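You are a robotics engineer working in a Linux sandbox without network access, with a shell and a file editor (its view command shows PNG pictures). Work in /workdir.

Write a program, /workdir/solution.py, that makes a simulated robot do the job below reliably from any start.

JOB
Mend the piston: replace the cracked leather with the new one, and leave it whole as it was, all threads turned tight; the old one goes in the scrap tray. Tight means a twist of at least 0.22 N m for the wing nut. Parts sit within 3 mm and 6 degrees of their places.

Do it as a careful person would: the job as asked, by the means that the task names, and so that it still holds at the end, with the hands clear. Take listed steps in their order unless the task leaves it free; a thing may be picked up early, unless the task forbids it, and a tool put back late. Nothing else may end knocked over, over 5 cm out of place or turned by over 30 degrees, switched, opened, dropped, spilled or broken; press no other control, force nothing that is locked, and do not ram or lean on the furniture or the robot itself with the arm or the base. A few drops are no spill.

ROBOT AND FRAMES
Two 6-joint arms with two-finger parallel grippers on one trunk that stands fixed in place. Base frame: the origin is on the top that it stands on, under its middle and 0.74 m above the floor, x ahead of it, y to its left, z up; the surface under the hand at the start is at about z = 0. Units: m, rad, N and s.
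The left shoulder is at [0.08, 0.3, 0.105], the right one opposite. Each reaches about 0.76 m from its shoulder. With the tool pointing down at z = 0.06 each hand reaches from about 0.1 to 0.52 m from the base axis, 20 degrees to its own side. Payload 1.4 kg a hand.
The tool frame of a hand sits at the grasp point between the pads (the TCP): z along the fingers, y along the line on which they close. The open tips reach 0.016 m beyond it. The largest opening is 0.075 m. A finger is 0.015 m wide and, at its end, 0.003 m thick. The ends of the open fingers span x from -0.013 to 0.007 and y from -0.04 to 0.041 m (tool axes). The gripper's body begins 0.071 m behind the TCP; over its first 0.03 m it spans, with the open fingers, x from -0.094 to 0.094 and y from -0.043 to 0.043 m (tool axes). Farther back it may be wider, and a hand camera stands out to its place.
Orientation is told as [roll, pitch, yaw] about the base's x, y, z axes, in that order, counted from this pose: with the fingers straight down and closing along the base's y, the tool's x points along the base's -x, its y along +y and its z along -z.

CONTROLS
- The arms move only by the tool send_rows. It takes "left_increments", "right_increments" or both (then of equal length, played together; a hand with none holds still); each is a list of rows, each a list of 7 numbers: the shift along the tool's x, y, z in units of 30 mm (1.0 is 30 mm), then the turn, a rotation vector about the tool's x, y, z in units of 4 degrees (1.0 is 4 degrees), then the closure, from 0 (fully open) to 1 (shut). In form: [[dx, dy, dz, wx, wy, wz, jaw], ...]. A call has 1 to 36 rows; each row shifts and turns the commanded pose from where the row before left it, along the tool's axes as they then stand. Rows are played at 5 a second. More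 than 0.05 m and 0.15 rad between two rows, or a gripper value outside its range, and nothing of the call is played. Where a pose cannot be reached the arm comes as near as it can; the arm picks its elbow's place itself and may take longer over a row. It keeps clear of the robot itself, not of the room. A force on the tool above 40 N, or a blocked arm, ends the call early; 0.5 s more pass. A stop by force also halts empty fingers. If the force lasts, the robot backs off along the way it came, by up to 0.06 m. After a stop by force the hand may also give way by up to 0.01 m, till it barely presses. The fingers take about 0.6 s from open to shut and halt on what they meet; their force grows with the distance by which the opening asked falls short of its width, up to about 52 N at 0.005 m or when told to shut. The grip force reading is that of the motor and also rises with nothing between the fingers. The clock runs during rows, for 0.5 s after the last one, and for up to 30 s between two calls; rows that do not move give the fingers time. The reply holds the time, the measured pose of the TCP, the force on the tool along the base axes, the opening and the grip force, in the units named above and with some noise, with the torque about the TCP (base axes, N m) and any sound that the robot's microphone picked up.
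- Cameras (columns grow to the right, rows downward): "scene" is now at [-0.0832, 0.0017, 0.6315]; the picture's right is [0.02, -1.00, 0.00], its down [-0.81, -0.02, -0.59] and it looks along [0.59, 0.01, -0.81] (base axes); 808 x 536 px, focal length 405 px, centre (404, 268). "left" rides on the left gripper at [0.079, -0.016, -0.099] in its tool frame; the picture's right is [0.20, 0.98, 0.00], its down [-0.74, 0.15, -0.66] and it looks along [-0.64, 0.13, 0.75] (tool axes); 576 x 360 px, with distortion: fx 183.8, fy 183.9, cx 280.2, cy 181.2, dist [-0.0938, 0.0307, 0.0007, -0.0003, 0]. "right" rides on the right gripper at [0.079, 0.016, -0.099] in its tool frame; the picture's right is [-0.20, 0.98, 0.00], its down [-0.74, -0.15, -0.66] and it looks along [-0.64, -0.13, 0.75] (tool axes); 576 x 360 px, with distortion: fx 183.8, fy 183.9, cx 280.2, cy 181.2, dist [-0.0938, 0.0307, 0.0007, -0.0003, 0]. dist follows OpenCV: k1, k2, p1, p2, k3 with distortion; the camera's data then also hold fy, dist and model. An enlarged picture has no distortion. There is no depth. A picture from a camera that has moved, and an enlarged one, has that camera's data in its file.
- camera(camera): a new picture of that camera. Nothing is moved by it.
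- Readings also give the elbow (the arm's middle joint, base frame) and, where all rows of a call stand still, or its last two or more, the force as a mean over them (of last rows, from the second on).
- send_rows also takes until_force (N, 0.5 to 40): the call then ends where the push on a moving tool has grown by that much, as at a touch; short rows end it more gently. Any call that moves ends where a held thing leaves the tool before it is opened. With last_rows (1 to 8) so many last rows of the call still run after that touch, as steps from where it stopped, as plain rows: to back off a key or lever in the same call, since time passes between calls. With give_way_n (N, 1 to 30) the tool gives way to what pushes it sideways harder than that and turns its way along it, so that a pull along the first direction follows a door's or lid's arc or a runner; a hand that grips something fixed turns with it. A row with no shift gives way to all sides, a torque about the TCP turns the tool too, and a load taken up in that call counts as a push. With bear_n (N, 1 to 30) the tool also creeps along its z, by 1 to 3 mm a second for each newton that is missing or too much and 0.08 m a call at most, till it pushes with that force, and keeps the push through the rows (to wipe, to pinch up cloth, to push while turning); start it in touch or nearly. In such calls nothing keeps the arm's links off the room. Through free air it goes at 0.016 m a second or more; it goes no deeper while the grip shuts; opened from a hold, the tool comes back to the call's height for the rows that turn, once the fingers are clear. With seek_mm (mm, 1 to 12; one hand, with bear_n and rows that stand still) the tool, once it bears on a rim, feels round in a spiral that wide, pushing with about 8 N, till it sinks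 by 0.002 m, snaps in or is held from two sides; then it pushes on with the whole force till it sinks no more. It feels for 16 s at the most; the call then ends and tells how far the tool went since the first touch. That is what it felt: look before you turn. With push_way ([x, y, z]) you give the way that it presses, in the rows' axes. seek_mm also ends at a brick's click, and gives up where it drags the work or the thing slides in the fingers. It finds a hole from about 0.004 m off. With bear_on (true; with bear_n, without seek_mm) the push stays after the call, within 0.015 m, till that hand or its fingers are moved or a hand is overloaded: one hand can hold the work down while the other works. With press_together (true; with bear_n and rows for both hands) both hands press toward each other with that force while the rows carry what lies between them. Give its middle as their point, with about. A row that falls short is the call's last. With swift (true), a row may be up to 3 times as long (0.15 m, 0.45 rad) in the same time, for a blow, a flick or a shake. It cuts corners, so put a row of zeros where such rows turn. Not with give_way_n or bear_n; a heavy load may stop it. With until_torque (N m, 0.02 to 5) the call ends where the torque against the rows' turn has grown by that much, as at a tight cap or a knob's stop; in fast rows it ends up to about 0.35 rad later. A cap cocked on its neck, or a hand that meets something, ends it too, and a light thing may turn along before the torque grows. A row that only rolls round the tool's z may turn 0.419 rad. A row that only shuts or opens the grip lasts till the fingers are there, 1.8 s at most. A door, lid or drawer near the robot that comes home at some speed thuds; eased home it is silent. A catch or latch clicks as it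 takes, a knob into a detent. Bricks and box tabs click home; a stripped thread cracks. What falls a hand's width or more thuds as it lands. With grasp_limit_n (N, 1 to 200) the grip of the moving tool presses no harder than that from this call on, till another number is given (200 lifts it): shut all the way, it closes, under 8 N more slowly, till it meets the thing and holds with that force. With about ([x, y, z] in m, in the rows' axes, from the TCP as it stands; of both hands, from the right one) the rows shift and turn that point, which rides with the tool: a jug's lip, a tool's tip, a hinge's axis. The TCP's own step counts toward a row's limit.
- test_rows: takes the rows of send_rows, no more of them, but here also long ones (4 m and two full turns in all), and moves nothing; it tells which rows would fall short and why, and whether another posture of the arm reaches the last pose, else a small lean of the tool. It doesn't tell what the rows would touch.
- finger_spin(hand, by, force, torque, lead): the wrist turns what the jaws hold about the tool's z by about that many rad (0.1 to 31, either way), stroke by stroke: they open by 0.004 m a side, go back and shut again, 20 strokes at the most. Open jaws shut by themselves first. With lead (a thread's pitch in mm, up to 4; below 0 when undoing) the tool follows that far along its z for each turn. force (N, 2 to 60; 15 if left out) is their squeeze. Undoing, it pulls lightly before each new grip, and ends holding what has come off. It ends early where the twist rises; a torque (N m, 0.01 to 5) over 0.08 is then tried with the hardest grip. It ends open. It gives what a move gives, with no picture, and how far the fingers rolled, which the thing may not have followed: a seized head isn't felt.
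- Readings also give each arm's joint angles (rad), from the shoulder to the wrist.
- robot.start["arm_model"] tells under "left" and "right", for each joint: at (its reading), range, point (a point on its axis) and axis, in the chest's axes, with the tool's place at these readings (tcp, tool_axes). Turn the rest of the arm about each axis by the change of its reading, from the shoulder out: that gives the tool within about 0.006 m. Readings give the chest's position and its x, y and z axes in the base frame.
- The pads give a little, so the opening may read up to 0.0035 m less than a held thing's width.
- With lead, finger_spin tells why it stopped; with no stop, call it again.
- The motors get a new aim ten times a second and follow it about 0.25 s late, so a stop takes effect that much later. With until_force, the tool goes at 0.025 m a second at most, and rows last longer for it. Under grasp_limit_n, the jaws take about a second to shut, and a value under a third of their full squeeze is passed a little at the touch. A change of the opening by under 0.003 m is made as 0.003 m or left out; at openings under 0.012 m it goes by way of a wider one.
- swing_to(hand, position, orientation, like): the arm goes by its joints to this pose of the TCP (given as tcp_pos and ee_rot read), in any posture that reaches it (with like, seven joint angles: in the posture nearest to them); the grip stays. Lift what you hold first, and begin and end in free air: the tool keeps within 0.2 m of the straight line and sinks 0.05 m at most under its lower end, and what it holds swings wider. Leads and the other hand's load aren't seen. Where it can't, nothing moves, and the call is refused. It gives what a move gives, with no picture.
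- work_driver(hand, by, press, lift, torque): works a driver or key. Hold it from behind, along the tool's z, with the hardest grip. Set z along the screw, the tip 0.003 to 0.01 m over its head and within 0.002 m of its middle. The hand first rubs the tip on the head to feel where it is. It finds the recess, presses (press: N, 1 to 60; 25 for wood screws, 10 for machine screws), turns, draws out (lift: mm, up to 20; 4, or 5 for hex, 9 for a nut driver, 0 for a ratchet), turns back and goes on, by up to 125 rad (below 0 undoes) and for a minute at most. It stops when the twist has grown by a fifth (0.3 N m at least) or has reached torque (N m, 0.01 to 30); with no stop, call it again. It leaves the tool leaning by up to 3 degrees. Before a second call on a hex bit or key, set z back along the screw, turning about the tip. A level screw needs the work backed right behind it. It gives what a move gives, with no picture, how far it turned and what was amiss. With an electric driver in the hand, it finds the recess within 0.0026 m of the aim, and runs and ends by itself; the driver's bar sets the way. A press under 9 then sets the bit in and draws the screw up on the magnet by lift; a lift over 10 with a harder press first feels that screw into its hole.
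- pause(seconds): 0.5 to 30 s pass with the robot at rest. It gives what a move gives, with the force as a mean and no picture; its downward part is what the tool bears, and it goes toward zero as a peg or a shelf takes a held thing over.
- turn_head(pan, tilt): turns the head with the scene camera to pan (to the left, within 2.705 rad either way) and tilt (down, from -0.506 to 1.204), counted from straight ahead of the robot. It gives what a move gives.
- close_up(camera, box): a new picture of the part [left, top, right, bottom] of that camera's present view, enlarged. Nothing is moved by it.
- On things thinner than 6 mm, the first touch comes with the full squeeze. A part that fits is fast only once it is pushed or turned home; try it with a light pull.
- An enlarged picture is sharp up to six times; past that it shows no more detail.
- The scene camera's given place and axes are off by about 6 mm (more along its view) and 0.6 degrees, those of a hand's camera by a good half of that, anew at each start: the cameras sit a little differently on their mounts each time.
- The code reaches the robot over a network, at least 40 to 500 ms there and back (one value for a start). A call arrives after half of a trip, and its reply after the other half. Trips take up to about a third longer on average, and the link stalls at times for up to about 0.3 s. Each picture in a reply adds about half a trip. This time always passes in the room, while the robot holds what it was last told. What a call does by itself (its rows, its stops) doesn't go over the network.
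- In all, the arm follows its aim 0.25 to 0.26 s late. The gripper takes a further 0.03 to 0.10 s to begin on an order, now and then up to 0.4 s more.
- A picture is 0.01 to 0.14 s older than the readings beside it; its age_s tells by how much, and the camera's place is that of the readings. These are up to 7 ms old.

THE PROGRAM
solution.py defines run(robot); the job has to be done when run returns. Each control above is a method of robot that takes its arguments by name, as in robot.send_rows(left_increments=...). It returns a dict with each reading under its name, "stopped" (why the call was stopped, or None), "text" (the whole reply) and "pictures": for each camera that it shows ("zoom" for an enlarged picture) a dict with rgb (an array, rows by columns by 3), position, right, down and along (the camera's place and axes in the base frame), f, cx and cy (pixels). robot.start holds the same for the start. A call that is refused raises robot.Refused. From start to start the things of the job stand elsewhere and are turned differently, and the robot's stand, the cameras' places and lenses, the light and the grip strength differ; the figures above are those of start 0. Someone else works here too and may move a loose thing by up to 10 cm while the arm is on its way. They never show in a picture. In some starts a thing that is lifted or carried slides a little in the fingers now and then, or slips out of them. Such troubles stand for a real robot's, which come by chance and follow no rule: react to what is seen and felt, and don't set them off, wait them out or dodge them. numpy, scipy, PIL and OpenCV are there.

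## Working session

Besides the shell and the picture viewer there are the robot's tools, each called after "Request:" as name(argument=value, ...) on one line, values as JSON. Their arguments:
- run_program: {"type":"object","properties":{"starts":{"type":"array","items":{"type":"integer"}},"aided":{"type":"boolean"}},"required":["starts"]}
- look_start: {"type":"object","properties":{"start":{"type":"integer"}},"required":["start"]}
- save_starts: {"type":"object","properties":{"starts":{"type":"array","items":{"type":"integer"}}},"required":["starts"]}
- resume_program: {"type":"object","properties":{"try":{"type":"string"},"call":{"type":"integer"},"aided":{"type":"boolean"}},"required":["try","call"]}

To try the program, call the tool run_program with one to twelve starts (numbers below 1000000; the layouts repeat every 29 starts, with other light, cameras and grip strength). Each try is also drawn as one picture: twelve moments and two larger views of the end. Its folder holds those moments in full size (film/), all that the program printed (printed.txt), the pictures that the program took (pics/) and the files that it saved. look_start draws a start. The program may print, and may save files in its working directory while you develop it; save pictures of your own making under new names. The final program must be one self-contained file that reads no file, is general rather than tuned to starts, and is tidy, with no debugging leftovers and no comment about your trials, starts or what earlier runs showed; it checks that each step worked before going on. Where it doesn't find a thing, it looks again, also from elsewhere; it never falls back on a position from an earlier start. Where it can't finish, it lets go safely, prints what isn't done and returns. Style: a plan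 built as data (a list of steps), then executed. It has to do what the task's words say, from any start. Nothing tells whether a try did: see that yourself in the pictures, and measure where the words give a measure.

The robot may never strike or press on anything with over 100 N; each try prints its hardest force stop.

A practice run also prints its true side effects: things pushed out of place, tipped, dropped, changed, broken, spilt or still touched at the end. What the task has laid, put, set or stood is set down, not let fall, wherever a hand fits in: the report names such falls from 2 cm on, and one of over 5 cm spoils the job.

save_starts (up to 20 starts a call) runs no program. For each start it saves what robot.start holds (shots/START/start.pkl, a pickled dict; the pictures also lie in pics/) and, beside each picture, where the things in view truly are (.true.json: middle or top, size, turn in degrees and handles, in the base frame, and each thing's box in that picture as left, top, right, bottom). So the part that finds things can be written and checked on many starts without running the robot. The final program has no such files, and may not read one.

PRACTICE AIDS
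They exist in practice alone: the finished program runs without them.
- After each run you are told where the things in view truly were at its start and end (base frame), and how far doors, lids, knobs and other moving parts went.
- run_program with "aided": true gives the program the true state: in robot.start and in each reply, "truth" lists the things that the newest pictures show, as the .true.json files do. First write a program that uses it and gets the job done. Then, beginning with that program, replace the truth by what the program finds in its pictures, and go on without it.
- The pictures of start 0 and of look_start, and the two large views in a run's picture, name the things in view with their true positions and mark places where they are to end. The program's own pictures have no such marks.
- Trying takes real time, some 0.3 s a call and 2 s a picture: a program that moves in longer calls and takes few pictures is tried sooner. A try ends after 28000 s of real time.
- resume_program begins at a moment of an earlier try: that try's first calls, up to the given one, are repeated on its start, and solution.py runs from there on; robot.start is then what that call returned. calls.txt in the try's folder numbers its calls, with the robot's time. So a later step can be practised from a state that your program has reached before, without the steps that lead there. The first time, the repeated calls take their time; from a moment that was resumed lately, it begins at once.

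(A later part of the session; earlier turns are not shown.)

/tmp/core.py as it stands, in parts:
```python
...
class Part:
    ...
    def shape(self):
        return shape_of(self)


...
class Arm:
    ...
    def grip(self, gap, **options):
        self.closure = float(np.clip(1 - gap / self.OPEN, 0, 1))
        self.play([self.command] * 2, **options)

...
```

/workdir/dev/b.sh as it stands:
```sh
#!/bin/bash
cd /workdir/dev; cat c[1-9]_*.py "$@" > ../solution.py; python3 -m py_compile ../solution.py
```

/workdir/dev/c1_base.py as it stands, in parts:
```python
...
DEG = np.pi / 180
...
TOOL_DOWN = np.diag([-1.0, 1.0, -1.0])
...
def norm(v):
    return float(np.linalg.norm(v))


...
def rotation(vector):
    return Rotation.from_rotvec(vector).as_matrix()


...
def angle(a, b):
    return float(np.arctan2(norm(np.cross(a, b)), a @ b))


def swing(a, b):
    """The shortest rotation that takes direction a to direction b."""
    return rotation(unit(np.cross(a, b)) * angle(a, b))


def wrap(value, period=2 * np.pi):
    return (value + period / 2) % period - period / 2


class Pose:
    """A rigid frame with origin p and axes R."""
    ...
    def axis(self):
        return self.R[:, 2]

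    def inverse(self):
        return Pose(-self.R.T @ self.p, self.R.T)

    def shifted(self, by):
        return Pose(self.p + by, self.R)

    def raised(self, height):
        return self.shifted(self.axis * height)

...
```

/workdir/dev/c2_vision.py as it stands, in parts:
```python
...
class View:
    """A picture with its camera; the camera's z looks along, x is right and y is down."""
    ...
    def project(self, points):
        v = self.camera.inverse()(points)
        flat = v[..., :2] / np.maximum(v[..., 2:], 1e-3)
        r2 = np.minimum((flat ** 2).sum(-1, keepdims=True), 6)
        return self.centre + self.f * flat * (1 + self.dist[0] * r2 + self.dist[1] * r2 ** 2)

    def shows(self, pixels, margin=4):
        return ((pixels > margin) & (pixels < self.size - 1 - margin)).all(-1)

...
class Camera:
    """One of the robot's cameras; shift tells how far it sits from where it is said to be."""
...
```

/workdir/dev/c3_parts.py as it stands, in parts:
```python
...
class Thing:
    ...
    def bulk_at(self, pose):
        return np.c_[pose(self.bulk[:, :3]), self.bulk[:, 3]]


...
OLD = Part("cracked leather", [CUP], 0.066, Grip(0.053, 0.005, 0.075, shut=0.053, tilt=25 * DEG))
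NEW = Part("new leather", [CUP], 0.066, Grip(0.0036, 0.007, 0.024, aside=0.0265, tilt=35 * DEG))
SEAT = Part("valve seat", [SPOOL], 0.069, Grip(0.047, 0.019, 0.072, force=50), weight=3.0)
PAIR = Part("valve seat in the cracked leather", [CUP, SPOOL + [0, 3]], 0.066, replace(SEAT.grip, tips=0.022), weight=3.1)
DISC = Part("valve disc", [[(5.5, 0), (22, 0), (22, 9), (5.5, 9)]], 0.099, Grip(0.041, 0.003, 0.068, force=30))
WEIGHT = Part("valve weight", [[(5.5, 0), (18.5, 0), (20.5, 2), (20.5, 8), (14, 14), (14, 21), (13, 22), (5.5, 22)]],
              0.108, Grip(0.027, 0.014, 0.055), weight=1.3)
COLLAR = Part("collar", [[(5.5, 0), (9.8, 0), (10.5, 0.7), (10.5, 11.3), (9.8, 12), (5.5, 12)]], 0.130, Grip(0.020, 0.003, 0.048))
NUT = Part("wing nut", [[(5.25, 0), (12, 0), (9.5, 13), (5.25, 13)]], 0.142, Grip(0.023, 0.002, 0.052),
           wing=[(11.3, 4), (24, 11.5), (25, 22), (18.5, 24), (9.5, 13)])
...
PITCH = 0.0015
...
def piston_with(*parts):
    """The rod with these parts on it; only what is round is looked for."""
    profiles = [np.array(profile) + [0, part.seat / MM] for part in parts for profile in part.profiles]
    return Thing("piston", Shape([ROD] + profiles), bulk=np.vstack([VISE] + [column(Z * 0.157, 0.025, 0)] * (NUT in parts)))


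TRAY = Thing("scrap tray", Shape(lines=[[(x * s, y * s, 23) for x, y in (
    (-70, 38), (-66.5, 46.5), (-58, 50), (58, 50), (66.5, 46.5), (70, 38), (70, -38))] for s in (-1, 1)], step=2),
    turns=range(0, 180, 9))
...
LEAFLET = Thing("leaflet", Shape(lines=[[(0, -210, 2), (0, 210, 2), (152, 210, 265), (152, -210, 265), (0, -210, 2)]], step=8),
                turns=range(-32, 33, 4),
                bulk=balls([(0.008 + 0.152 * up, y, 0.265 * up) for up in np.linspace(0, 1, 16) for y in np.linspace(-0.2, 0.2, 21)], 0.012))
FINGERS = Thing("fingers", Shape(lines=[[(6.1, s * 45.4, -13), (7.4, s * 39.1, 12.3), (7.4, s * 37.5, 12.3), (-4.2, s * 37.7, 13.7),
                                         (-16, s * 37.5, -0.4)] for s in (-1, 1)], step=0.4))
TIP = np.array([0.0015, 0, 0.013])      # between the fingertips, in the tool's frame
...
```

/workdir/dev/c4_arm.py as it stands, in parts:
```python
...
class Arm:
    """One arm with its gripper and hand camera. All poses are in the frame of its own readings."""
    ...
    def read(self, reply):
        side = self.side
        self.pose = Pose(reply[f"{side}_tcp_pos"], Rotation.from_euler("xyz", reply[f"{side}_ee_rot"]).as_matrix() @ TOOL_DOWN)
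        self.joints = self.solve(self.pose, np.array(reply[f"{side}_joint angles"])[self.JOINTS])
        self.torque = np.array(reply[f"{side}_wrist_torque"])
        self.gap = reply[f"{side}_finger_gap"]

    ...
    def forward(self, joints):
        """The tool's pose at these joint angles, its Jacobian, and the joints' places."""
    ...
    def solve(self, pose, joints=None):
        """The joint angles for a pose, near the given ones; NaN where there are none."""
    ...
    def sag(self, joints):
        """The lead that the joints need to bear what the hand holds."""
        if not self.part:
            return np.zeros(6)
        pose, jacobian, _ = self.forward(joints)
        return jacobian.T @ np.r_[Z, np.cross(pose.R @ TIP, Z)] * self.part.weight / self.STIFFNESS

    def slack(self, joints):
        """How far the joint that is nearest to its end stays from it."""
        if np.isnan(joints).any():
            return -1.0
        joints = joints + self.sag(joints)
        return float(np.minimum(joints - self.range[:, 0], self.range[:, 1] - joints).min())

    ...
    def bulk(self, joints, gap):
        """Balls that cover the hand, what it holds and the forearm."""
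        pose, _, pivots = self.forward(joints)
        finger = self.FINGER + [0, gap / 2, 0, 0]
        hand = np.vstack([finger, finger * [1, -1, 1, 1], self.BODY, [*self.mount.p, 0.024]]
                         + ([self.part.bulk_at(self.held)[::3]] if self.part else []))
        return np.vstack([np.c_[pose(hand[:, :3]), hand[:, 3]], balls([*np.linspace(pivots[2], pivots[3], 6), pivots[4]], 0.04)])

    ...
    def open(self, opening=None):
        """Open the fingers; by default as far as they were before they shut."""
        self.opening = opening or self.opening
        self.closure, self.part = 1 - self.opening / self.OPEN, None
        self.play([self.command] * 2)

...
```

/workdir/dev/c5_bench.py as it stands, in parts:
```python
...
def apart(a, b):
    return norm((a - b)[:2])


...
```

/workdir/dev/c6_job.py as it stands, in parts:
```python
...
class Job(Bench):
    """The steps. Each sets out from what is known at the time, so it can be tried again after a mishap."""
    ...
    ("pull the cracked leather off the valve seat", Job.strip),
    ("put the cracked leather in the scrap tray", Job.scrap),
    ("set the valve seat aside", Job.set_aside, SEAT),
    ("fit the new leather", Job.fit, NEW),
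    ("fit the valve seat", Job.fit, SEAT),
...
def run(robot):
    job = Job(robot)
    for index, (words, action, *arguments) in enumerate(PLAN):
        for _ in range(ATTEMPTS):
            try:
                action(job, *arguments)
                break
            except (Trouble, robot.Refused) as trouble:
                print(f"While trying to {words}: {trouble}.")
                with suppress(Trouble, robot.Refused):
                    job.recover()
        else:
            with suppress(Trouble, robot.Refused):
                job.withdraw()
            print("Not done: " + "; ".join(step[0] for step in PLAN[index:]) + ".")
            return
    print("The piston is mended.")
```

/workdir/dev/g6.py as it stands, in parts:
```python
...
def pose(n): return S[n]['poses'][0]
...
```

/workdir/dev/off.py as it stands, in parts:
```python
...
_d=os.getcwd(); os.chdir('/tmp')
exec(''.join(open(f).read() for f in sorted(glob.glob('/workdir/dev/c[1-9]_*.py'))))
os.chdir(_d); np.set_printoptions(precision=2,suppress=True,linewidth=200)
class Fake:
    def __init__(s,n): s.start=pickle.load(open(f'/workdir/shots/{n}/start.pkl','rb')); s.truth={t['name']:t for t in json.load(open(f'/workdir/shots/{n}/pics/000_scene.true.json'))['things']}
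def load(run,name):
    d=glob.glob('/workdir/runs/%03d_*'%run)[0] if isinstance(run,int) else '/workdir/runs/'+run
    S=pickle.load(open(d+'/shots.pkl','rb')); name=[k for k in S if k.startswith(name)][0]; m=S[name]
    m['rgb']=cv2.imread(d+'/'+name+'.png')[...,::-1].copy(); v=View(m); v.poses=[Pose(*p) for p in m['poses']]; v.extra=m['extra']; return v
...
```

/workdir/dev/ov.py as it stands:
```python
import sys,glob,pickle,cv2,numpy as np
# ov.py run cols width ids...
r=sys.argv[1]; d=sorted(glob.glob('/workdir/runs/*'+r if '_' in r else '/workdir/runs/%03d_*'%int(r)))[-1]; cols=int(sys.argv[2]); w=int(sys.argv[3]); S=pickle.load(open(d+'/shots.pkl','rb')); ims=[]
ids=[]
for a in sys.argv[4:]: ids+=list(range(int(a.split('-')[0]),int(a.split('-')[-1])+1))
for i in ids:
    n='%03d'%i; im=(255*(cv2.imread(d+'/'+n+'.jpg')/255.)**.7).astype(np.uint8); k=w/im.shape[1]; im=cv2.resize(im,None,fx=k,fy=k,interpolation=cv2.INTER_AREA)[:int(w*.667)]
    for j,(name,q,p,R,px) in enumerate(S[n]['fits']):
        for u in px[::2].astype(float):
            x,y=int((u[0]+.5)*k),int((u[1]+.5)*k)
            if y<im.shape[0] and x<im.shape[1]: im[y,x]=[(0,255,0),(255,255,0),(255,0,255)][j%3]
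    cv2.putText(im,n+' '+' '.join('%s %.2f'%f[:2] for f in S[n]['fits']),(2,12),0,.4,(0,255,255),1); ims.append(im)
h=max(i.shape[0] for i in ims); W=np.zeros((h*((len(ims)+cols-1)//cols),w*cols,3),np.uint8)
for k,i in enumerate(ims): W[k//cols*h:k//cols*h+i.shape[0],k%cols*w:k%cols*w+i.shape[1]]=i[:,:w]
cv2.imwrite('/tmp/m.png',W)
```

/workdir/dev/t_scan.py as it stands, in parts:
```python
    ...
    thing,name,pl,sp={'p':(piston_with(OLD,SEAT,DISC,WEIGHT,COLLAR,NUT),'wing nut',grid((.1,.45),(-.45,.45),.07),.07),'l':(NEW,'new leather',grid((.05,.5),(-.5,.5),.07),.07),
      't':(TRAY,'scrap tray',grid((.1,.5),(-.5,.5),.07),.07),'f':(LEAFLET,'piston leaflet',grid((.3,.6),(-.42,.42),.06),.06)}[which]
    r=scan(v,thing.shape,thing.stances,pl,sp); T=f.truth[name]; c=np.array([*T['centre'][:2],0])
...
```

```bash
cd /workdir/dev; cat > fake.py <<'E'
# offline stand-in: kinematics + crude contacts, perfect vision
import sys,os,pickle,json,glob,time
os.makedirs('/tmp/fk%d'%os.getpid(),exist_ok=True); os.chdir('/tmp/fk%d'%os.getpid())
exec(''.join(open(f).read() for f in sorted(glob.glob('/workdir/dev/c[1-9]_*.py'))))
np.set_printoptions(precision=1,suppress=True,linewidth=200)
class Robot:
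    class Refused(Exception): pass
    def __init__(s,n,seed=0,events=''):
        s.start=pickle.load(open(f'/workdir/shots/{n}/start.pkl','rb')); T={t['name']:t for t in json.load(open(f'/workdir/shots/{n}/pics/000_scene.true.json'))['things']}
        tp=lambda k,d=0: Pose([*T[k]['centre'][:2],0],rotation(Z*(T[k]['yaw']+d)*DEG))
        s.rod=Pose(tp('wing nut').p); s.w={NEW:tp('new leather'),TRAY:tp('scrap tray'),LEAFLET:tp('piston leaflet',90)@Pose([-.0965,0,0])}
        for p in (OLD,SEAT,DISC,WEIGHT,COLLAR): s.w[p]=s.rod.raised(p.seat)
        s.w[NUT]=tp('wing nut').raised(.142); s.turn=0.; s.engaged=True; s.joined=True
        s.k={d:Arm(s,d) for d in ('left','right')}; s.hold={'left':None,'right':None}; s.t=0; s.calls=0; s.pics=0; s.rng=np.random.default_rng(seed); s.events=events; s.tz=0; s.minroom=(1,''); s.note=[]; s.carried=0
        for a in s.k.values(): a.q=a.joints.copy(); a.qc=a.q.copy(); a.cl=0
    def onrod(s,p): return apart(s.w[p].p,s.rod.p)<.006 and s.w[p].p[2]<.152
    def held(s,d,tool):
        h=s.hold[d]
        if not h: return
        p,rel=h; new=tool@rel
        if p is NUT and s.engaged:
            old=s.w[NUT]; dy=wrap(np.arctan2(new.R[1,0],new.R[0,0])-np.arctan2(old.R[1,0],old.R[0,0])); s.turn+=dy
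            z=.142+s.turn*PITCH/2/np.pi; s.w[NUT]=Pose(s.rod([0,0,z]),rotation(Z*dy)@old.R); s.tz=(.07 if dy<0 else -.1)+max(0,.25-s.turn*1.1)*(dy<=0)
            if z>.152: s.engaged=False; s.hold[d]=(p,tool.inverse()@s.w[NUT])
            return
        if p is NUT and apart(new.p,s.rod.p)<.002 and new.p[2]<.151: s.engaged=True; s.turn=.009/PITCH*2*np.pi; s.w[NUT]=Pose(s.rod([0,0,.151]),swing(new.axis,Z)@new.R); return
        if p is OLD and s.joined and norm(new.p-s.w[SEAT].raised(-.003).p)>.005: s.joined=False
        s.w[p]=new
        if p is SEAT and s.joined and not any(x and x[0] is OLD for x in s.hold.values()): s.w[OLD]=new.raised(-.003)
    def fall(s,p):
        f=s.w[p]
        if p is NUT and s.engaged: return
        if apart(f.p,s.rod.p)<.004 and f.p[2]<.153: z=p.seat; s.w[p]=s.rod.raised(z); drop=f.p[2]-z
        else:
            low=f(p.points)[:,2].min()-(.003 if p is SEAT and s.joined else 0); drop=low; q=f.p.copy(); up=np.sign(f.axis[2])
            if low>.02:
                while True:
                    q=f.p+s.rng.normal(size=3)*.05
                    if apart(q,s.rod.p)>.1 and .12<q[0]<.4 and all(apart(q,o.p)>.06 for k,o in s.w.items() if k is not p) and all(apart(q,a.base)>.13 for a in s.k.values()): break
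                if 'f' in s.events: up=s.rng.choice([1,-1])
                elif p is not OLD: up=1
            s.w[p]=Pose([*q[:2],(0 if up>0 else p.height)+(.003 if p is SEAT and s.joined and up>0 else 0)],swing(f.axis,Z*up+1e-6)@f.R)
        if p is SEAT and s.joined: s.w[OLD]=s.w[p].raised(-.003)
        if drop>.01: s.note.append('fall %s %.0f'%(p.name,drop*1e3))
    def send_rows(s,left_increments=None,right_increments=None,**o):
        d='left' if left_increments else 'right'; a=s.k[d]; s.calls+=1; s.t+=.7; stop=None
        rows=left_increments or right_increments; assert len(rows)<=36
        for r in rows:
            r=np.array(r); assert norm(r[:3])*.03<=.05 and norm(r[3:6])*4*DEG<=.15 and 0<=r[6]<=1; s.t+=.2
            a.command=a.command@Pose(r[:3]*.03,rotation(r[3:6]*4*DEG)); a.qc=a.solve(a.command,a.qc)
            assert a.slack(a.qc)>-1e-3,'limit'
            h=s.hold[d]; a.part=h and h[0]; sag=a.sag(a.qc); a.part=None
            a.q=np.clip(a.q,a.qc-sag-a.FRICTION,a.qc-sag+a.FRICTION); tool=a.forward(a.q)[0]
            if h:
                f=tool@h[1]; low=f(h[0].points)[:,2].min()-(h[0].seat if apart(f.p,s.rod.p)<.006 else 0)
                if low<0 and not(h[0] is NUT and s.engaged): tool=tool.shifted(-Z*low)
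            a.pose=tool; s.held(d,tool)
            for p in (NEW,TRAY,SEAT,DISC,WEIGHT,COLLAR,NUT):
                if 'm' in s.events and s.w[p].p[2]<.01 and not (h and h[0] is p) and .1<norm(tool.p-s.w[p].p)<.15 and s.rng.random()<.015 and not(p is TRAY and apart(s.w[OLD].p,s.w[p].p)<.07):
                    q=s.w[p].p+rotation(Z*s.rng.random()*7)@X*s.rng.uniform(.05,.1); r_=.07*(p is TRAY)
                    if apart(q,s.rod.p)>.1+r_ and .1<q[0]<.42 and all(apart(q,o.p)>.06+r_+.07*(k is TRAY) for k,o in s.w.items() if k is not p) and all(apart(q,a.base)>.12+r_ for a in s.k.values()) and s.w[LEAFLET].inverse()(q)[0]<-.04-r_: s.w[p]=Pose(q,s.w[p].R); s.note.append('moved '+p.name)
            if h and 's' in s.events and not(h[0] is NUT and s.engaged) and s.rng.random()<.003 and not (h[0] is OLD and s.joined):
                s.hold[d]=None; s.fall(h[0]); a.gap=(1-a.cl)*.075; stop='the held thing left the tool'; a.command=tool; a.qc=a.q.copy(); s.note.append('slip '+h[0].name); break
            if r[6]!=a.cl:
                gap=(1-r[6])*.075
                if r[6]>a.cl and not h:
                    tip=tool(TIP); a.gap=gap
                    for p in (NUT,COLLAR,WEIGHT,DISC,SEAT,NEW,OLD):
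                        l=s.w[p].inverse()(tip); wall=p in(NEW,OLD) and abs(np.hypot(*l[:2])-.0265)<.006
                        if (np.hypot(*l[:2])<.012 or wall) and -.005<l[2]<p.height+.003 and not(p is SEAT and (l[2]<.01 and s.joined)):
                            s.hold[d]=(p,tool.inverse()@s.w[p]); a.gap=max(gap,.0036 if wall else p.grip.width if p is not NEW else .05); break
                elif r[6]<a.cl:
                    a.gap=gap; s.hold[d]=None
                    if h and not(h[0] is OLD and s.joined) and not any(x and x[0] is h[0] for x in s.hold.values()): s.fall(h[0])
                a.cl=r[6]
            own=a.bulk(a.q,a.gap)
            for name,ob in (('leaflet',LEAFLET.bulk_at(s.w[LEAFLET])),)+((('piston',piston_with(*[p for p in (OLD,NEW,SEAT,DISC,WEIGHT,COLLAR,NUT) if s.onrod(p)]).bulk_at(s.rod)),) if apart(tool(TIP),s.rod.p)>.04 else ()):
                s.minroom=min(s.minroom,(round(float(((cdist(own[:,:3],ob[:,:3])-ob[:,3]).min(1)-own[:,3]).min()),3),name,s.step))
        return s.reply(stop)
    def reply(s,stop=None):
        R={'stopped':stop,'text':'','t':s.t}
        for d,a in s.k.items():
            q=np.zeros(7); q[a.JOINTS]=a.q
            R.update({d+'_tcp_pos':a.pose.p,d+'_ee_rot':Rotation.from_matrix(a.pose.R@TOOL_DOWN).as_euler('xyz'),d+'_joint angles':q,d+'_wrist_torque':[0,0,s.tz],d+'_finger_gap':a.gap})
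        return R
    def swing_to(s,hand,position,orientation,like):
        a=s.k[hand]; a.command=Pose(position,Rotation.from_euler('xyz',orientation).as_matrix()@TOOL_DOWN); return s.reply()
    def truth(s,shape):
        if shape is FINGERS.shape: return []
        if shape is PAIR.shape: return [s.w[OLD]] if s.joined else []
        for t,p in s.w.items():
            if shape is t.shape or shape is getattr(t,'gripped',0): return [] if t is SEAT and s.joined else [p]
        return [s.rod]
def zoom(self,points,margin):
    R.pics+=1; v=View.__new__(View); v.__dict__.update(self.whole.__dict__); v.covers=[]; return v
Camera.zoom=zoom
def locate(view,shape,guesses,reach,depth,tilt=0):
    for p in R.truth(shape):
        for g in guesses:
            if norm(p.p-g.p)<1.3*reach+.002 and angle(p.axis,g.axis)<.5 and view.shows(view.project(p.p+p.axis*.01*(1+9*(p is R.rod)))):
                if shape.round: return .8,Pose(p.p,swing(g.axis,p.axis)@g.R)
                return .8,(p if p.R[:,0]@g.R[:,0]>=0 else p@Pose(R=rotation(Z*np.pi)))
    return .1,guesses[0]
def scan(view,shape,stances,middle,reach,spacing):
    return [p for p in R.truth(shape) if (abs(p.p[:2]-np.array(middle)[:2])<np.array(reach)+.03).all() and view.shows(view.project(p.p)) and min(angle(p.axis,s.axis) for s in stances)<.5]
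def mk(w,f):
    def g(*a):
        R.step=w; return f(*a)
    return g
PLAN=[(w,mk(w,f),*a) for w,f,*a in PLAN]
if __name__=='__main__':
  for n in eval(sys.argv[1]):
    R=Robot(n%29,n,sys.argv[2] if len(sys.argv)>2 else ''); t0=time.time(); out=[]
    import builtins
    def print(*a): out.append(' '.join(map(str,a)).replace('While trying to ','')[:150])
    run(R)
    ok=all(R.onrod(p) and abs(R.w[p].p[2]-p.seat)<.002 and R.w[p].axis[2]>0 for p in (NEW,SEAT,DISC,WEIGHT,COLLAR,NUT)) and apart(R.w[OLD].p,R.w[TRAY].p)<.02
    builtins.print(n,'OK' if ok else 'FAIL','t %.0f calls %d pics %d cpu %.0f'%(R.t,R.calls,R.pics,time.time()-t0),R.minroom,R.note,out[:-1] if ok else out[-7:],flush=True)
E
python3 fake.py [0] 2>&1 | tail -20
```

```text
0 FAIL t 457 calls 200 pics 64 cpu 6 (0.023, 'piston', 'set the valve weight aside') [] ['put the cracked leather in the scrap tray: the scrap tray is out of reach.', 'put the cracked leather in the scrap tray: the scrap tray is out of reach.', 'put the cracked leather in the scrap tray: the scrap tray is out of reach.', 'put the cracked leather in the scrap tray: the scrap tray is out of reach.', 'put the cracked leather in the scrap tray: the scrap tray is out of reach.', 'put the cracked leather in the scrap tray: the scrap tray is out of reach.', 'Not done: put the cracked leather in the scrap tray; set the valve seat aside; fit the new leather; fit the valve seat; fit the valve disc; fit the va']
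```

```bash
cd /workdir/dev; python3 - <<'E'
s=open('c6_job.py').read()
a='''    ("put the cracked leather in the scrap tray", Job.scrap),\n'''; b='''    ("set the valve seat aside", Job.set_aside, SEAT),\n'''
s=s.replace(a+b,b+a); open('c6_job.py','w').write(s)
E
(python3 fake.py "range(0,29,2)" > /tmp/a.txt 2>&1 & python3 fake.py "range(1,29,2)" > /tmp/b.txt 2>&1; wait); cat /tmp/a.txt /tmp/b.txt | cut -c1-330
```

```text
0 OK t 1015 calls 508 pics 155 cpu 10 (0.023, 'piston', 'set the valve weight aside') [] []
2 OK t 1013 calls 506 pics 155 cpu 10 (0.024, 'piston', 'pull the cracked leather off the valve seat') [] []
4 OK t 1013 calls 507 pics 155 cpu 11 (0.024, 'piston', 'take the hands clear') [] []
6 OK t 1011 calls 506 pics 155 cpu 10 (0.023, 'piston', 'set the valve seat aside') [] []
8 OK t 1023 calls 511 pics 155 cpu 13 (0.024, 'piston', 'take the hands clear') [] []
10 OK t 1022 calls 509 pics 155 cpu 16 (0.023, 'piston', 'set the valve weight aside') [] []
12 OK t 1017 calls 510 pics 155 cpu 17 (0.015, 'piston', 'fit the new leather') [] []
14 OK t 1021 calls 511 pics 155 cpu 11 (0.023, 'piston', 'set the valve seat aside') [] []
16 OK t 1022 calls 511 pics 155 cpu 10 (0.023, 'piston', 'set the valve seat aside') [] []
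18 OK t 1025 calls 509 pics 155 cpu 12 (0.024, 'piston', 'take the hands clear') [] []
20 OK t 1012 calls 507 pics 155 cpu 10 (0.023, 'piston', 'set the valve weight aside') [] []
22 OK t 1026 calls 508 pics 155 cpu 11 (0.024, 'piston', 'take the hands clear') [] []
24 OK t 1016 calls 511 pics 155 cpu 16 (0.023, 'piston', 'set the valve weight aside') [] []
26 OK t 1023 calls 507 pics 155 cpu 19 (0.022, 'piston', 'set the valve disc aside') [] []
28 OK t 1016 calls 505 pics 155 cpu 15 (0.024, 'piston', 'take the hands clear') [] []
1 OK t 1015 calls 510 pics 155 cpu 11 (0.012, 'piston', 'fit the new leather') [] []
3 OK t 1014 calls 508 pics 155 cpu 10 (0.023, 'piston', 'set the valve seat aside') [] []
5 OK t 1102 calls 541 pics 162 cpu 14 (0.023, 'piston', 'fit the valve disc') [] []
7 OK t 1023 calls 503 pics 155 cpu 11 (0.024, 'piston', 'fit the new leather') [] []
9 OK t 1012 calls 506 pics 155 cpu 12 (0.023, 'piston', 'set the valve weight aside') [] []
11 OK t 1020 calls 511 pics 155 cpu 19 (0.023, 'piston', 'set the valve weight aside') [] []
13 OK t 1017 calls 511 pics 155 cpu 16 (0.023, 'piston', 'set the valve seat aside') [] []
15 OK t 1031 calls 510 pics 155 cpu 13 (0.024, 'piston', 'take the hands clear') [] []
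17 OK t 1021 calls 501 pics 151 cpu 14 (0.022, 'piston', 'set the valve seat aside') [] []
19 OK t 1022 calls 510 pics 155 cpu 13 (0.024, 'piston', 'take the hands clear') [] []
21 OK t 1015 calls 507 pics 155 cpu 14 (0.023, 'piston', 'set the valve weight aside') [] []
23 OK t 1020 calls 506 pics 155 cpu 13 (0.022, 'piston', 'fit the valve disc') [] []
25 OK t 1021 calls 508 pics 155 cpu 14 (0.024, 'piston', 'take the hands clear') [] []
27 OK t 1029 calls 511 pics 155 cpu 13 (0.024, 'piston', 'take the hands clear') [] []
```

```bash
cd /workdir/dev; ./b.sh dbg2.py
```

```text
(no output)
```

Request:
run_program(starts=[31,36])

```text
start 31: the program ran to its end; ended at 284 s after 98 calls; force stops 0; side effects: wj wing nut is still touched; picture: runs/024_start31/film.png
truly, at the start (base frame, m): new leather middle [0.162, 0.165, 0.008], turned -50.0 degrees; brass valve seat middle [0.29, 0.15, 0.084], turned -90.0 degrees; red valve disc middle [0.29, 0.15, 0.104], turned -90.0 degrees; iron valve weight middle [0.29, 0.15, 0.119], turned -90.0 degrees; steel collar middle [0.29, 0.15, 0.136], turned -90.0 degrees; wing nut middle [0.29, 0.15, 0.154], turned -90.0 degrees; cracked leather middle [0.29, 0.15, 0.073], turned -90.0 degrees; scrap top [0.37, -0.1, 0.004], turned -90.0 degrees; piston leaflet middle [0.575, 0.19, 0.133], turned -98.0 degrees; scrap tray middle [0.37, -0.1, 0.012], turned -90.0 degrees; seedling pot middle [0.65, -0.44, 0.043], turned 0.0 degrees
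truly, at the end (base frame, m): new leather middle [0.162, 0.165, 0.008], turned -50.0 degrees; brass valve seat middle [0.29, 0.15, 0.084], turned -90.0 degrees; red valve disc middle [0.29, 0.15, 0.104], turned -90.0 degrees; iron valve weight middle [0.29, 0.15, 0.119], turned -90.0 degrees; steel collar middle [0.29, 0.15, 0.136], turned -90.0 degrees; wing nut middle [0.298, 0.151, 0.189], turned -126.0 degrees; cracked leather middle [0.29, 0.15, 0.074], turned -90.0 degrees; scrap top [0.37, -0.1, 0.004], turned -90.0 degrees; piston leaflet middle [0.575, 0.19, 0.133], turned -98.0 degrees; scrap tray middle [0.37, -0.1, 0.012], turned -90.0 degrees; seedling pot middle [0.65, -0.44, 0.043], turned 0.0 degrees
While trying to unscrew the wing nut and set it aside: no free spot on the table.
While trying to unscrew the wing nut and set it aside: no free spot on the table.
While trying to unscrew the wing nut and set it aside: no free spot on the table.
While trying to unscrew the wing nut and set it aside: no free spot on the table.
While trying to unscrew the wing nut and set it aside: no free spot on the table.
While trying to unscrew the wing nut and set it aside: no free spot on the table.
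Not done: unscrew the wing nut and set it aside; set the collar aside; set the valve weight aside; set the valve disc aside; pull the cracked leather off the valve seat; set the valve seat aside; put the cracked leather in the scrap tray; fit the new leather; fit the valve seat; fit the valve disc; fit the valve weight; fit the collar; start the wing nut on its thread; turn the wing nut tight; take the hands clear.

start 36: the program ran to its end; ended at 505 s after 192 calls; force stops 0; side effects: none; picture: runs/024_start36/film.png
truly, at the start (base frame, m): new leather middle [0.19, 0.122, 0.008], turned 153.0 degrees; brass valve seat middle [0.29, 0.15, 0.084], turned -90.0 degrees; red valve disc middle [0.29, 0.15, 0.104], turned -90.0 degrees; iron valve weight middle [0.29, 0.15, 0.119], turned -90.0 degrees; steel collar middle [0.29, 0.15, 0.136], turned -90.0 degrees; wing nut middle [0.29, 0.15, 0.154], turned -90.0 degrees; cracked leather middle [0.29, 0.15, 0.073], turned -90.0 degrees; scrap top [0.298, -0.054, 0.004], turned -7.0 degrees; piston leaflet middle [0.539, 0.209, 0.133], turned -89.0 degrees; scrap tray middle [0.298, -0.054, 0.012], turned -7.0 degrees; seedling pot middle [0.65, -0.44, 0.043], turned 0.0 degrees
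truly, at the end (base frame, m): new leather middle [0.19, 0.122, 0.008], turned 153.0 degrees; brass valve seat middle [0.29, 0.15, 0.085], turned -90.0 degrees; red valve disc middle [0.29, 0.15, 0.104], turned -90.0 degrees; iron valve weight middle [0.29, 0.15, 0.12], turned -90.0 degrees; steel collar middle [0.252, 0.042, 0.006], turned 105.0 degrees; wing nut middle [0.28, 0.299, 0.012], turned 174.0 degrees; cracked leather middle [0.29, 0.15, 0.074], turned -90.0 degrees; scrap top [0.298, -0.054, 0.004], turned -7.0 degrees; piston leaflet middle [0.539, 0.209, 0.133], turned -89.0 degrees; scrap tray middle [0.298, -0.054, 0.012], turned -7.0 degrees; seedling pot middle [0.65, -0.44, 0.043], turned 0.0 degrees
While trying to unscrew the wing nut and set it aside: the wing nut is not seen on the rod.
While trying to unscrew the wing nut and set it aside: the wing nut is not seen on the rod.
While trying to unscrew the wing nut and set it aside: the wing nut is not seen on the rod.
While trying to set the collar aside: the collar is not where it was expected.
While trying to set the collar aside: the arm fell short.
While trying to set the collar aside: the arm fell short.
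While trying to set the collar aside: the arm fell short.
While trying to set the collar aside: the arm fell short.
While trying to set the collar aside: the arm fell short.
Not done: set the collar aside; set the valve weight aside; set the valve disc aside; pull the cracked leather off the valve seat; set the valve seat aside; put the cracked leather in the scrap tray; fit the new leather; fit the valve seat; fit the valve disc; fit the valve weight; fit the collar; start the wing nut on its thread; turn the wing nut tight; take the hands clear.
```

```bash
cd /workdir/runs; for d in 024_*; do echo $d; grep -E '!!!|END|Error' $d/log.txt | cut -c1-200; done
```

```text
024_start31
 !!! While trying to unscrew the wing nut and set it aside: no free spot on the table.
 !!! While trying to unscrew the wing nut and set it aside: no free spot on the table.
 !!! While trying to unscrew the wing nut and set it aside: no free spot on the table.
 !!! While trying to unscrew the wing nut and set it aside: no free spot on the table.
 !!! While trying to unscrew the wing nut and set it aside: no free spot on the table.
 !!! While trying to unscrew the wing nut and set it aside: no free spot on the table.
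 !!! Not done: unscrew the wing nut and set it aside; set the collar aside; set the valve weight aside; set the valve disc aside; pull the cracked leather off the valve seat; set the valve seat aside;
 END t=284/363 pictures 27
024_start36
 !!! While trying to unscrew the wing nut and set it aside: the wing nut is not seen on the rod.
 !!! While trying to unscrew the wing nut and set it aside: the wing nut is not seen on the rod.
 !!! While trying to unscrew the wing nut and set it aside: the wing nut is not seen on the rod.
 !!! While trying to set the collar aside: the collar is not where it was expected.
 !!! While trying to set the collar aside: the arm fell short.
 !!! While trying to set the collar aside: the arm fell short.
 !!! While trying to set the collar aside: the arm fell short.
 !!! While trying to set the collar aside: the arm fell short.
 !!! While trying to set the collar aside: the arm fell short.
 !!! Not done: set the collar aside; set the valve weight aside; set the valve disc aside; pull the cracked leather off the valve seat; set the valve seat aside; put the cracked leather in the scrap t
 END t=505/545 pictures 54
```

```bash
cd /workdir/runs; head -62 024_start31/log.txt | cut -c1-150; echo ...; grep -n "comes_free" -A7 024_start31/log.txt | tail -14 | cut -c1-150
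```

```text
 > survey t=0/0
  > find piston t=0/12
     see 001 rod7 0.83 at [295.  144.7 151.7] d [-3.6 -1.2  4.2] ax [-0.5  0. ]
  < find P[295 145   0]
  > travel left P[250 389 160] t=0/24
     mv l 11 P[250 389 160] err [ 0.6 -0.6  2.5] 0.4 F [1.3 0.7 1.4] Tz 0.03 gap 75.0 sl 0.13
    see 002 fingers 0.83 at [252.2 389.2 163.3] d [-1.9  0.5 -0.4] ax [0. 0.]
  > travel right P[ 250 -389  160] t=19/27
     mv r 11 P[ 250 -389  160] err [-0.2  2.2  0.6] 0.5 F [1.1 0.6 0.7] Tz 0.02 gap 75.0 sl 0.11
    see 003 fingers 0.82 at [ 255.5 -385.7  152.6] d [-2.4  3.1  8.9] ax [0. 0.]
  > find scrap tray t=22/29
     see 005 tray 0.92 at [ 389.7 -110.6  -22. ] d [-0.1 -1.9  0.4] ax [ 0.2 -0.3]
  < find P[ 373 -107    1]
  > find new leather t=22/49
     see 007 new 0.87 at [167.5 161.8  -2.3] d [-1.6 -0.9  3.9] ax [ 0.1 -0.5]
  < find P[166 161   0]
 > set_aside wing nut t=22/53
  > lift_off wing nut t=22/53
   > unscrew t=22/53
    > surround_nut 0.142 -1.571 t=22/53
     > travel left P[292 146 213] t=37/54
        mv l 17 P[292 146 213] err [-1.2  0.4 -1.3] 0.4 F [1.4 0.4 1.4] Tz 0.02 gap 75.0 sl 0.06
       see 008 rod7 0.89 at [285.7 145.5 155.3] d [-9.3  0.9  3.3] ax [2.1 2.5]
       mv l 11 P[286 146 157] err [-1.   0.1  0.1] 0.4 F [-2.3  1.4 -1.8] Tz 0.03 gap 75.0 sl 0.08
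       mv l 1 P[286 146 157] err [ 1.4  0.5 -0.3] 0.4 F [ 1.4 -1.6  1.3] Tz 0.00 gap 75.0 sl 0.07
       see 009 nut 0.84 at [288.2 148.1 144.6] d [ 2.9  3.  -0.5] ax [-0.1 -0.2]
       see 009 rod6 0.88 at [288.3 148.6 155. ] d [ 2.6  3.2 -0.1] ax [ 0.  -0.2]
       mv l 13 P[288 149 157] err [1.4 0.5 0.1] 0.3 F [ 1.4 -0.7  1.3] Tz -0.03 gap 75.0 sl 0.07
       see 010 nut 0.85 at [288.7 149.3 146.6] d [0.8 1.  1.7] ax [-0.8  0.6]
       see 010 rod6 0.89 at [289.  149.5 157. ] d [0.6 0.8 2. ] ax [-0.5  0.4]
       mv l 24 P[288 149 157] err [-0.9  0.3 -0.1] 0.2 F [ 0.7 -0.8  1.1] Tz 0.01 gap 75.0 sl 0.06
       see 011 nut 0.85 at [284.3 147.  143.5] d [-4.3 -1.9 -3.7] ax [ 0.9 -1.4]
       see 011 rod6 0.85 at [284.7 147.4 153.6] d [-4.2 -2.  -3.6] ax [ 0.4 -0.7]
    > grasp_nut -1.571 -1.571 0.142 t=60/78
       mv l 1 P[285 147 156] err [-0.6  0.9 -0.1] 0.2 F [ 2.  -0.7  0.3] Tz 0.00 gap 75.0 sl 0.09
       see 012 nut 0.72 at [284.3 147.4 143.4] d [-0.   0.3 -0.1] ax [0. 0.]
       see 012 rod6 0.84 at [284.6 147.6 153.2] d [-0.   0.2 -0.3] ax [ 0.1 -0.2]
       mv l 5 P[286 148 156] err [-0.8 -0.   0.3] 0.3 F [-1.2  0.4 -1.1] Tz -0.04 gap 75.0 sl 0.08
       shut gap 22.8 36.2
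    < grasp_nut (-0.914,0.1422)
      mv l 19 P[289 150 160] err [ 2.9  2.2 -0.1] 1.0 F [ 2.1 -0.7  1.9] Tz -0.05 gap 22.8 sl 0.06
    > grasp_nut 1.571 -1.571 0.1422 t=75/100
       mv l 24 P[285 148 156] err [ 0.1 -0.6  0.1] 0.3 F [ 1.5 -1.7  1.7] Tz 0.02 gap 74.6 sl 0.06
       see 013 nut 0.77 at [284.4 147.8 144.4] d [0.1 0.5 1. ] ax [ 0.5 -0.1]
       see 013 rod6 0.84 at [284.6 147.5 153.3] d [ 0.  -0.   0.1] ax [ 0. -0.]
       mv l 1 P[285 148 157] err [-0.4  1.   1.3] 0.4 F [ 0.1  0.5 -0.7] Tz 0.00 gap 74.6 sl 0.08
       shut gap 22.8 32.4
    < grasp_nut (-1.61,0.1431)
      mv l 24 P[289 150 161] err [3.6 2.4 1.5] 1.4 F [ 3.1 -0.6  2.9] Tz -0.08 gap 22.8 sl 0.06
    > grasp_nut 1.571 -1.571 0.1431 t=93/123
       mv l 24 P[285 148 157] err [ 0.1 -0.   0.6] 0.2 F [1.8 0.2 0.8] Tz 0.04 gap 74.8 sl 0.06
       see 014 nut 0.58 at [284.1 147.6 145.2] d [-0.2  0.3  0.7] ax [1.3 0.4]
       see 014 rod6 0.84 at [284.4 147.5 153.3] d [-0.2 -0.  -0. ] ax [-0. -0.]
       mv l 1 P[285 148 157] err [-1.5  0.1 -0.1] 0.4 F [1.6 0.1 0.9] Tz 0.01 gap 74.8 sl 0.08
       shut gap 22.7 36.9
    < grasp_nut (-1.69,0.1439)
      mv l 26 P[289 150 162] err [3.9 2.9 0. ] 1.1 F [ 2.4 -0.6  1.3] Tz -0.06 gap 22.8 sl 0.05
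    > grasp_nut 1.571 -1.571 0.1439 t=111/146
       mv l 24 P[285 148 157] err [ 0.7 -0.6  1.3] 0.4 F [ 1.6 -1.3  0.9] Tz 0.03 gap 74.9 sl 0.06
       see 015 nut 0.78 at [284.1 147.3 145.7] d [-0.   0.   0.5] ax [-0.2  0.2]
       see 015 rod6 0.85 at [284.3 147.4 153.4] d [-0.1 -0.1  0.1] ax [0. 0.]
       mv l 1 P[285 148 158] err [ 0.7  2.  -0.1] 0.3 F [-1.6  1.  -2.7] Tz 0.01 gap 74.9 sl 0.08
...
138-    < grasp_nut (-1.61,0.1504)
--
140:    > comes_free t=280/325
141-       mv l 3 P[292 151 178] err [ 2.  -0.1 -0.3] 0.4 F [-0.9  0.  -1.4] Tz 0.03 gap 22.8 sl 0.03
142-       see 026 nut 0.86 at [291.3 148.7 162.7] d [ 5.9 -3.  10.4] ax [-0.1  1.8]
143-       see 026 rod6 0.86 at [289.  148.6 157.7] d [4.4 1.1 4.4] ax [-0.5  0.9]
144:    < comes_free P[291 149 163]
145-      mv l 3 P[294 152 195] err [ 4.9 -0.1  2.4] 0.4 F [-1.2  0.4 -1.2] Tz 0.01 gap 22.8 sl 0.03
146-  > park left left t=284/331
147-   > free_spot left left t=284/331
148- !!! While trying to unscrew the wing nut and set it aside: no free spot on the table.
149- > recover t=284/335
150- > set_aside wing nut t=284/335
151-  > park left left t=284/335
```

```bash
cd /workdir/runs; grep -n -B6 '!!!' 024_start36/log.txt | cut -c1-230 | head -52; grep grasp_nut 024_start36/log.txt | grep '<' | tr -d '\n'
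```

```text
109-       see 022 nut 0.50 at [288.2 145.2 154.2] d [ 4.4  4.6 -1.9] ax [ 0.8 -2.5]
110-       see 022 rod6 0.47 at [288.7 147.2 153.8] d [ 1.4  8.3 -3.3] ax [-0.   0.1]
111-    < comes_free None
112-    > grasp_nut 1.571 -1.571 0.1485 t=240/282
113-       mv l 24 P[287 139 165] err [-1.8  0.2  0.9] 0.3 F [ 1.7 -0.8  0.7] Tz 0.03 gap 75.2 sl 0.08
114-       see 023 nut 0.44 at [288.9 143.9 159.1] d [ 0.3 -3.4  8.7] ax [0.7 2.1]
115: !!! While trying to unscrew the wing nut and set it aside: the wing nut is not seen on the rod.
--
145-       see 029 nut 0.82 at [289.5 148.  151.9] d [ 5.5  5.6 -3.9] ax [ 0.4 -1.4]
146-       see 029 rod6 0.86 at [289.5 148.  154.7] d [ 1.4  7.7 -2.1] ax [ 0.5 -0.6]
147-    < comes_free None
148-    > grasp_nut 1.571 -1.571 0.149 t=295/339
149-       mv l 24 P[288 142 166] err [ 0.4 -0.7  0.1] 0.2 F [ 1.1 -1.   1.1] Tz 0.04 gap 75.2 sl 0.08
150-       see 030 nut 0.39 at [289.1 143.8 143.2] d [-0.7 -4.3 -8.6] ax [1.1 2.4]
151: !!! While trying to unscrew the wing nut and set it aside: the wing nut is not seen on the rod.
--
168-       mv l 24 P[291 143 157] err [-0.3 -0.   0.8] 0.4 F [ 1.6 -1.1  1. ] Tz 0.00 gap 75.2 sl 0.11
169-       see 034 nut 0.72 at [287.5 139.6 154.5] d [-2.6 -7.9  9.7] ax [-0.9  0.3]
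170-       see 034 rod6 0.45 at [289.5 144.  157.9] d [-0.5 -3.5  3. ] ax [0.2 0.2]
171-    > grasp_nut -1.571 -1.571 0.142 t=329/371
172-       mv l 1 P[289 144 160] err [0.3 0.7 2.2] 0.3 F [-0.6  0.1 -1.1] Tz 0.01 gap 75.2 sl 0.11
173-       see 035 nut 0.40 at [289.5 145.3 145.1] d [-0.3  1.3 -2.8] ax [-0.6  1. ]
174: !!! While trying to unscrew the wing nut and set it aside: the wing nut is not seen on the rod.
--
270-      mv l 4 P[241   4  33] err [ 1.3 -1.3 11.8] 0.3 F [-0.2  0.6  9.7] Tz 0.01 gap 19.6 sl 0.84
271-      mv l 3 P[241   4  30] err [ 1.4 -1.3 13.8] 0.4 F [-1.1  1.3 12. ] Tz -0.02 gap 19.6 sl 0.88
272-      mv l 4 P[241   4  27] err [ 2.  -1.5 16.3] 0.9 F [-0.5  1.8 12.3] Tz 0.03 gap 19.6 sl 0.88
273-      mv l 1 P[243   3  44] err [0.5 0.2 1.1] 0.2 F [-1.1  0.6 -0.2] Tz 0.00 gap 19.6 sl 0.88
274-      mv l 4 P[243   3  82] err [ 1.6 -0.4  0.1] 0.2 F [ 0.8 -1.3  0.1] Tz -0.01 gap 47.6 sl 0.73
275-      see 053 collar 0.26 at [235.9  -4.4  20.8] d [ 1.  -7.3 -8.6] ax [2.7 4.1]
276: !!! While trying to set the collar aside: the collar is not where it was expected.
277- > recover t=480/528
278- > set_aside collar t=480/528
279-  > pick_up left collar . t=480/528
280-   > find collar t=480/528
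281-    > travel right P[240 -91 190] t=480/528
282-        TEXT right hand out of reach, approached as far as the arm can: row 13 (row 13: the arm would meet the other arm; short by 0.023 m and 0.14 rad)
283: !!! While trying to set the collar aside: the arm fell short.
284- > recover t=484/530
285- > set_aside collar t=484/530
286-  > pick_up left collar . t=484/530
287-   > find collar t=484/530
288-    > travel right P[240 -91 190] t=484/530
289-        TEXT right hand out of reach, approached as far as the arm can: row 2 (row 2: the arm would meet the other arm; short by 0.018 m and 0.105 rad)
290: !!! While trying to set the collar aside: the arm fell short.
291- > recover t=486/532
292- > set_aside collar t=486/532
293-  > pick_up left collar . t=486/532
294-   > find collar t=486/532
295-    > travel right P[240 -91 190] t=486/532
296-        TEXT right hand out of reach, approached as far as the arm can: row 2 (row 2: the arm would meet the other arm; short by 0.02 m and 0.122 rad)
297: !!! While trying to set the collar aside: the arm fell short.
    < grasp_nut (-1.094,0.1428)    < grasp_nut (-1.448,0.1432)    < grasp_nut (-1.49,0.1439)    < grasp_nut (-1.698,0.1443)    < grasp_nut (-1.484,0.1459)    < grasp_nut (-1.708,0.1456)    < grasp_nut (-1.468,0.1471)    < grasp_nut (-1.712,0.1471)    < grasp_nut (-1.472,0.1485)    < grasp_nut (-1.731,0.149)    < grasp_nut (-1.277,0.1499)    < grasp_nut (1.25,0.1569)    < grasp_nut (-1.488,0.1505)
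```

```bash
cd /workdir/runs; head -18 024_start36/log.txt | cut -c1-150; cd ../dev; python3 ov.py 024_start36 4 400 4-5 10-11 21-23 29-30 33-35
```

```text
 > survey t=0/0
  > find piston t=0/10
     see 001 rod7 0.85 at [289.3 150.8 148. ] d [-3.3 -1.3  3.9] ax [-0.2 -0.4]
  < find P[286 150   0]
  > travel left P[250 389 160] t=0/22
     mv l 11 P[250 389 160] err [0.3 0.5 0.8] 0.4 F [0.6 0.4 1.1] Tz -0.01 gap 75.2 sl 0.14
    see 002 fingers 0.83 at [245.1 389.9 161.8] d [ 4.4  3.1 -2.2] ax [0. 0.]
  > travel right P[ 250 -389  160] t=18/25
     mv r 11 P[ 250 -389  160] err [0.2 0.6 0.3] 0.6 F [ 2.7 -1.2  2.3] Tz 0.01 gap 75.2 sl 0.11
    see 003 fingers 0.82 at [ 250.2 -390.1  158.5] d [ 0.1 -1.9  1.8] ax [ 0. -0.]
  > find scrap tray t=22/28
     see 005 tray 0.88 at [317.6 -56.  -34.8] d [-3.5  0.3 -1.7] ax [0.5 0.2]
     see 006 tray 0.76 at [532.9  66.8 -19.8] d [-0.4  0.2  0.1] ax [ 1.1 -0.1]
  < find P[510  65   3]
  > find new leather t=22/49
     see 008 new 0.87 at [189.4 123.3  -5.6] d [-0.8 -0.3  2. ] ax [-0.3 -0.7]
  < find P[187 122   0]
 > set_aside wing nut t=22/53
```

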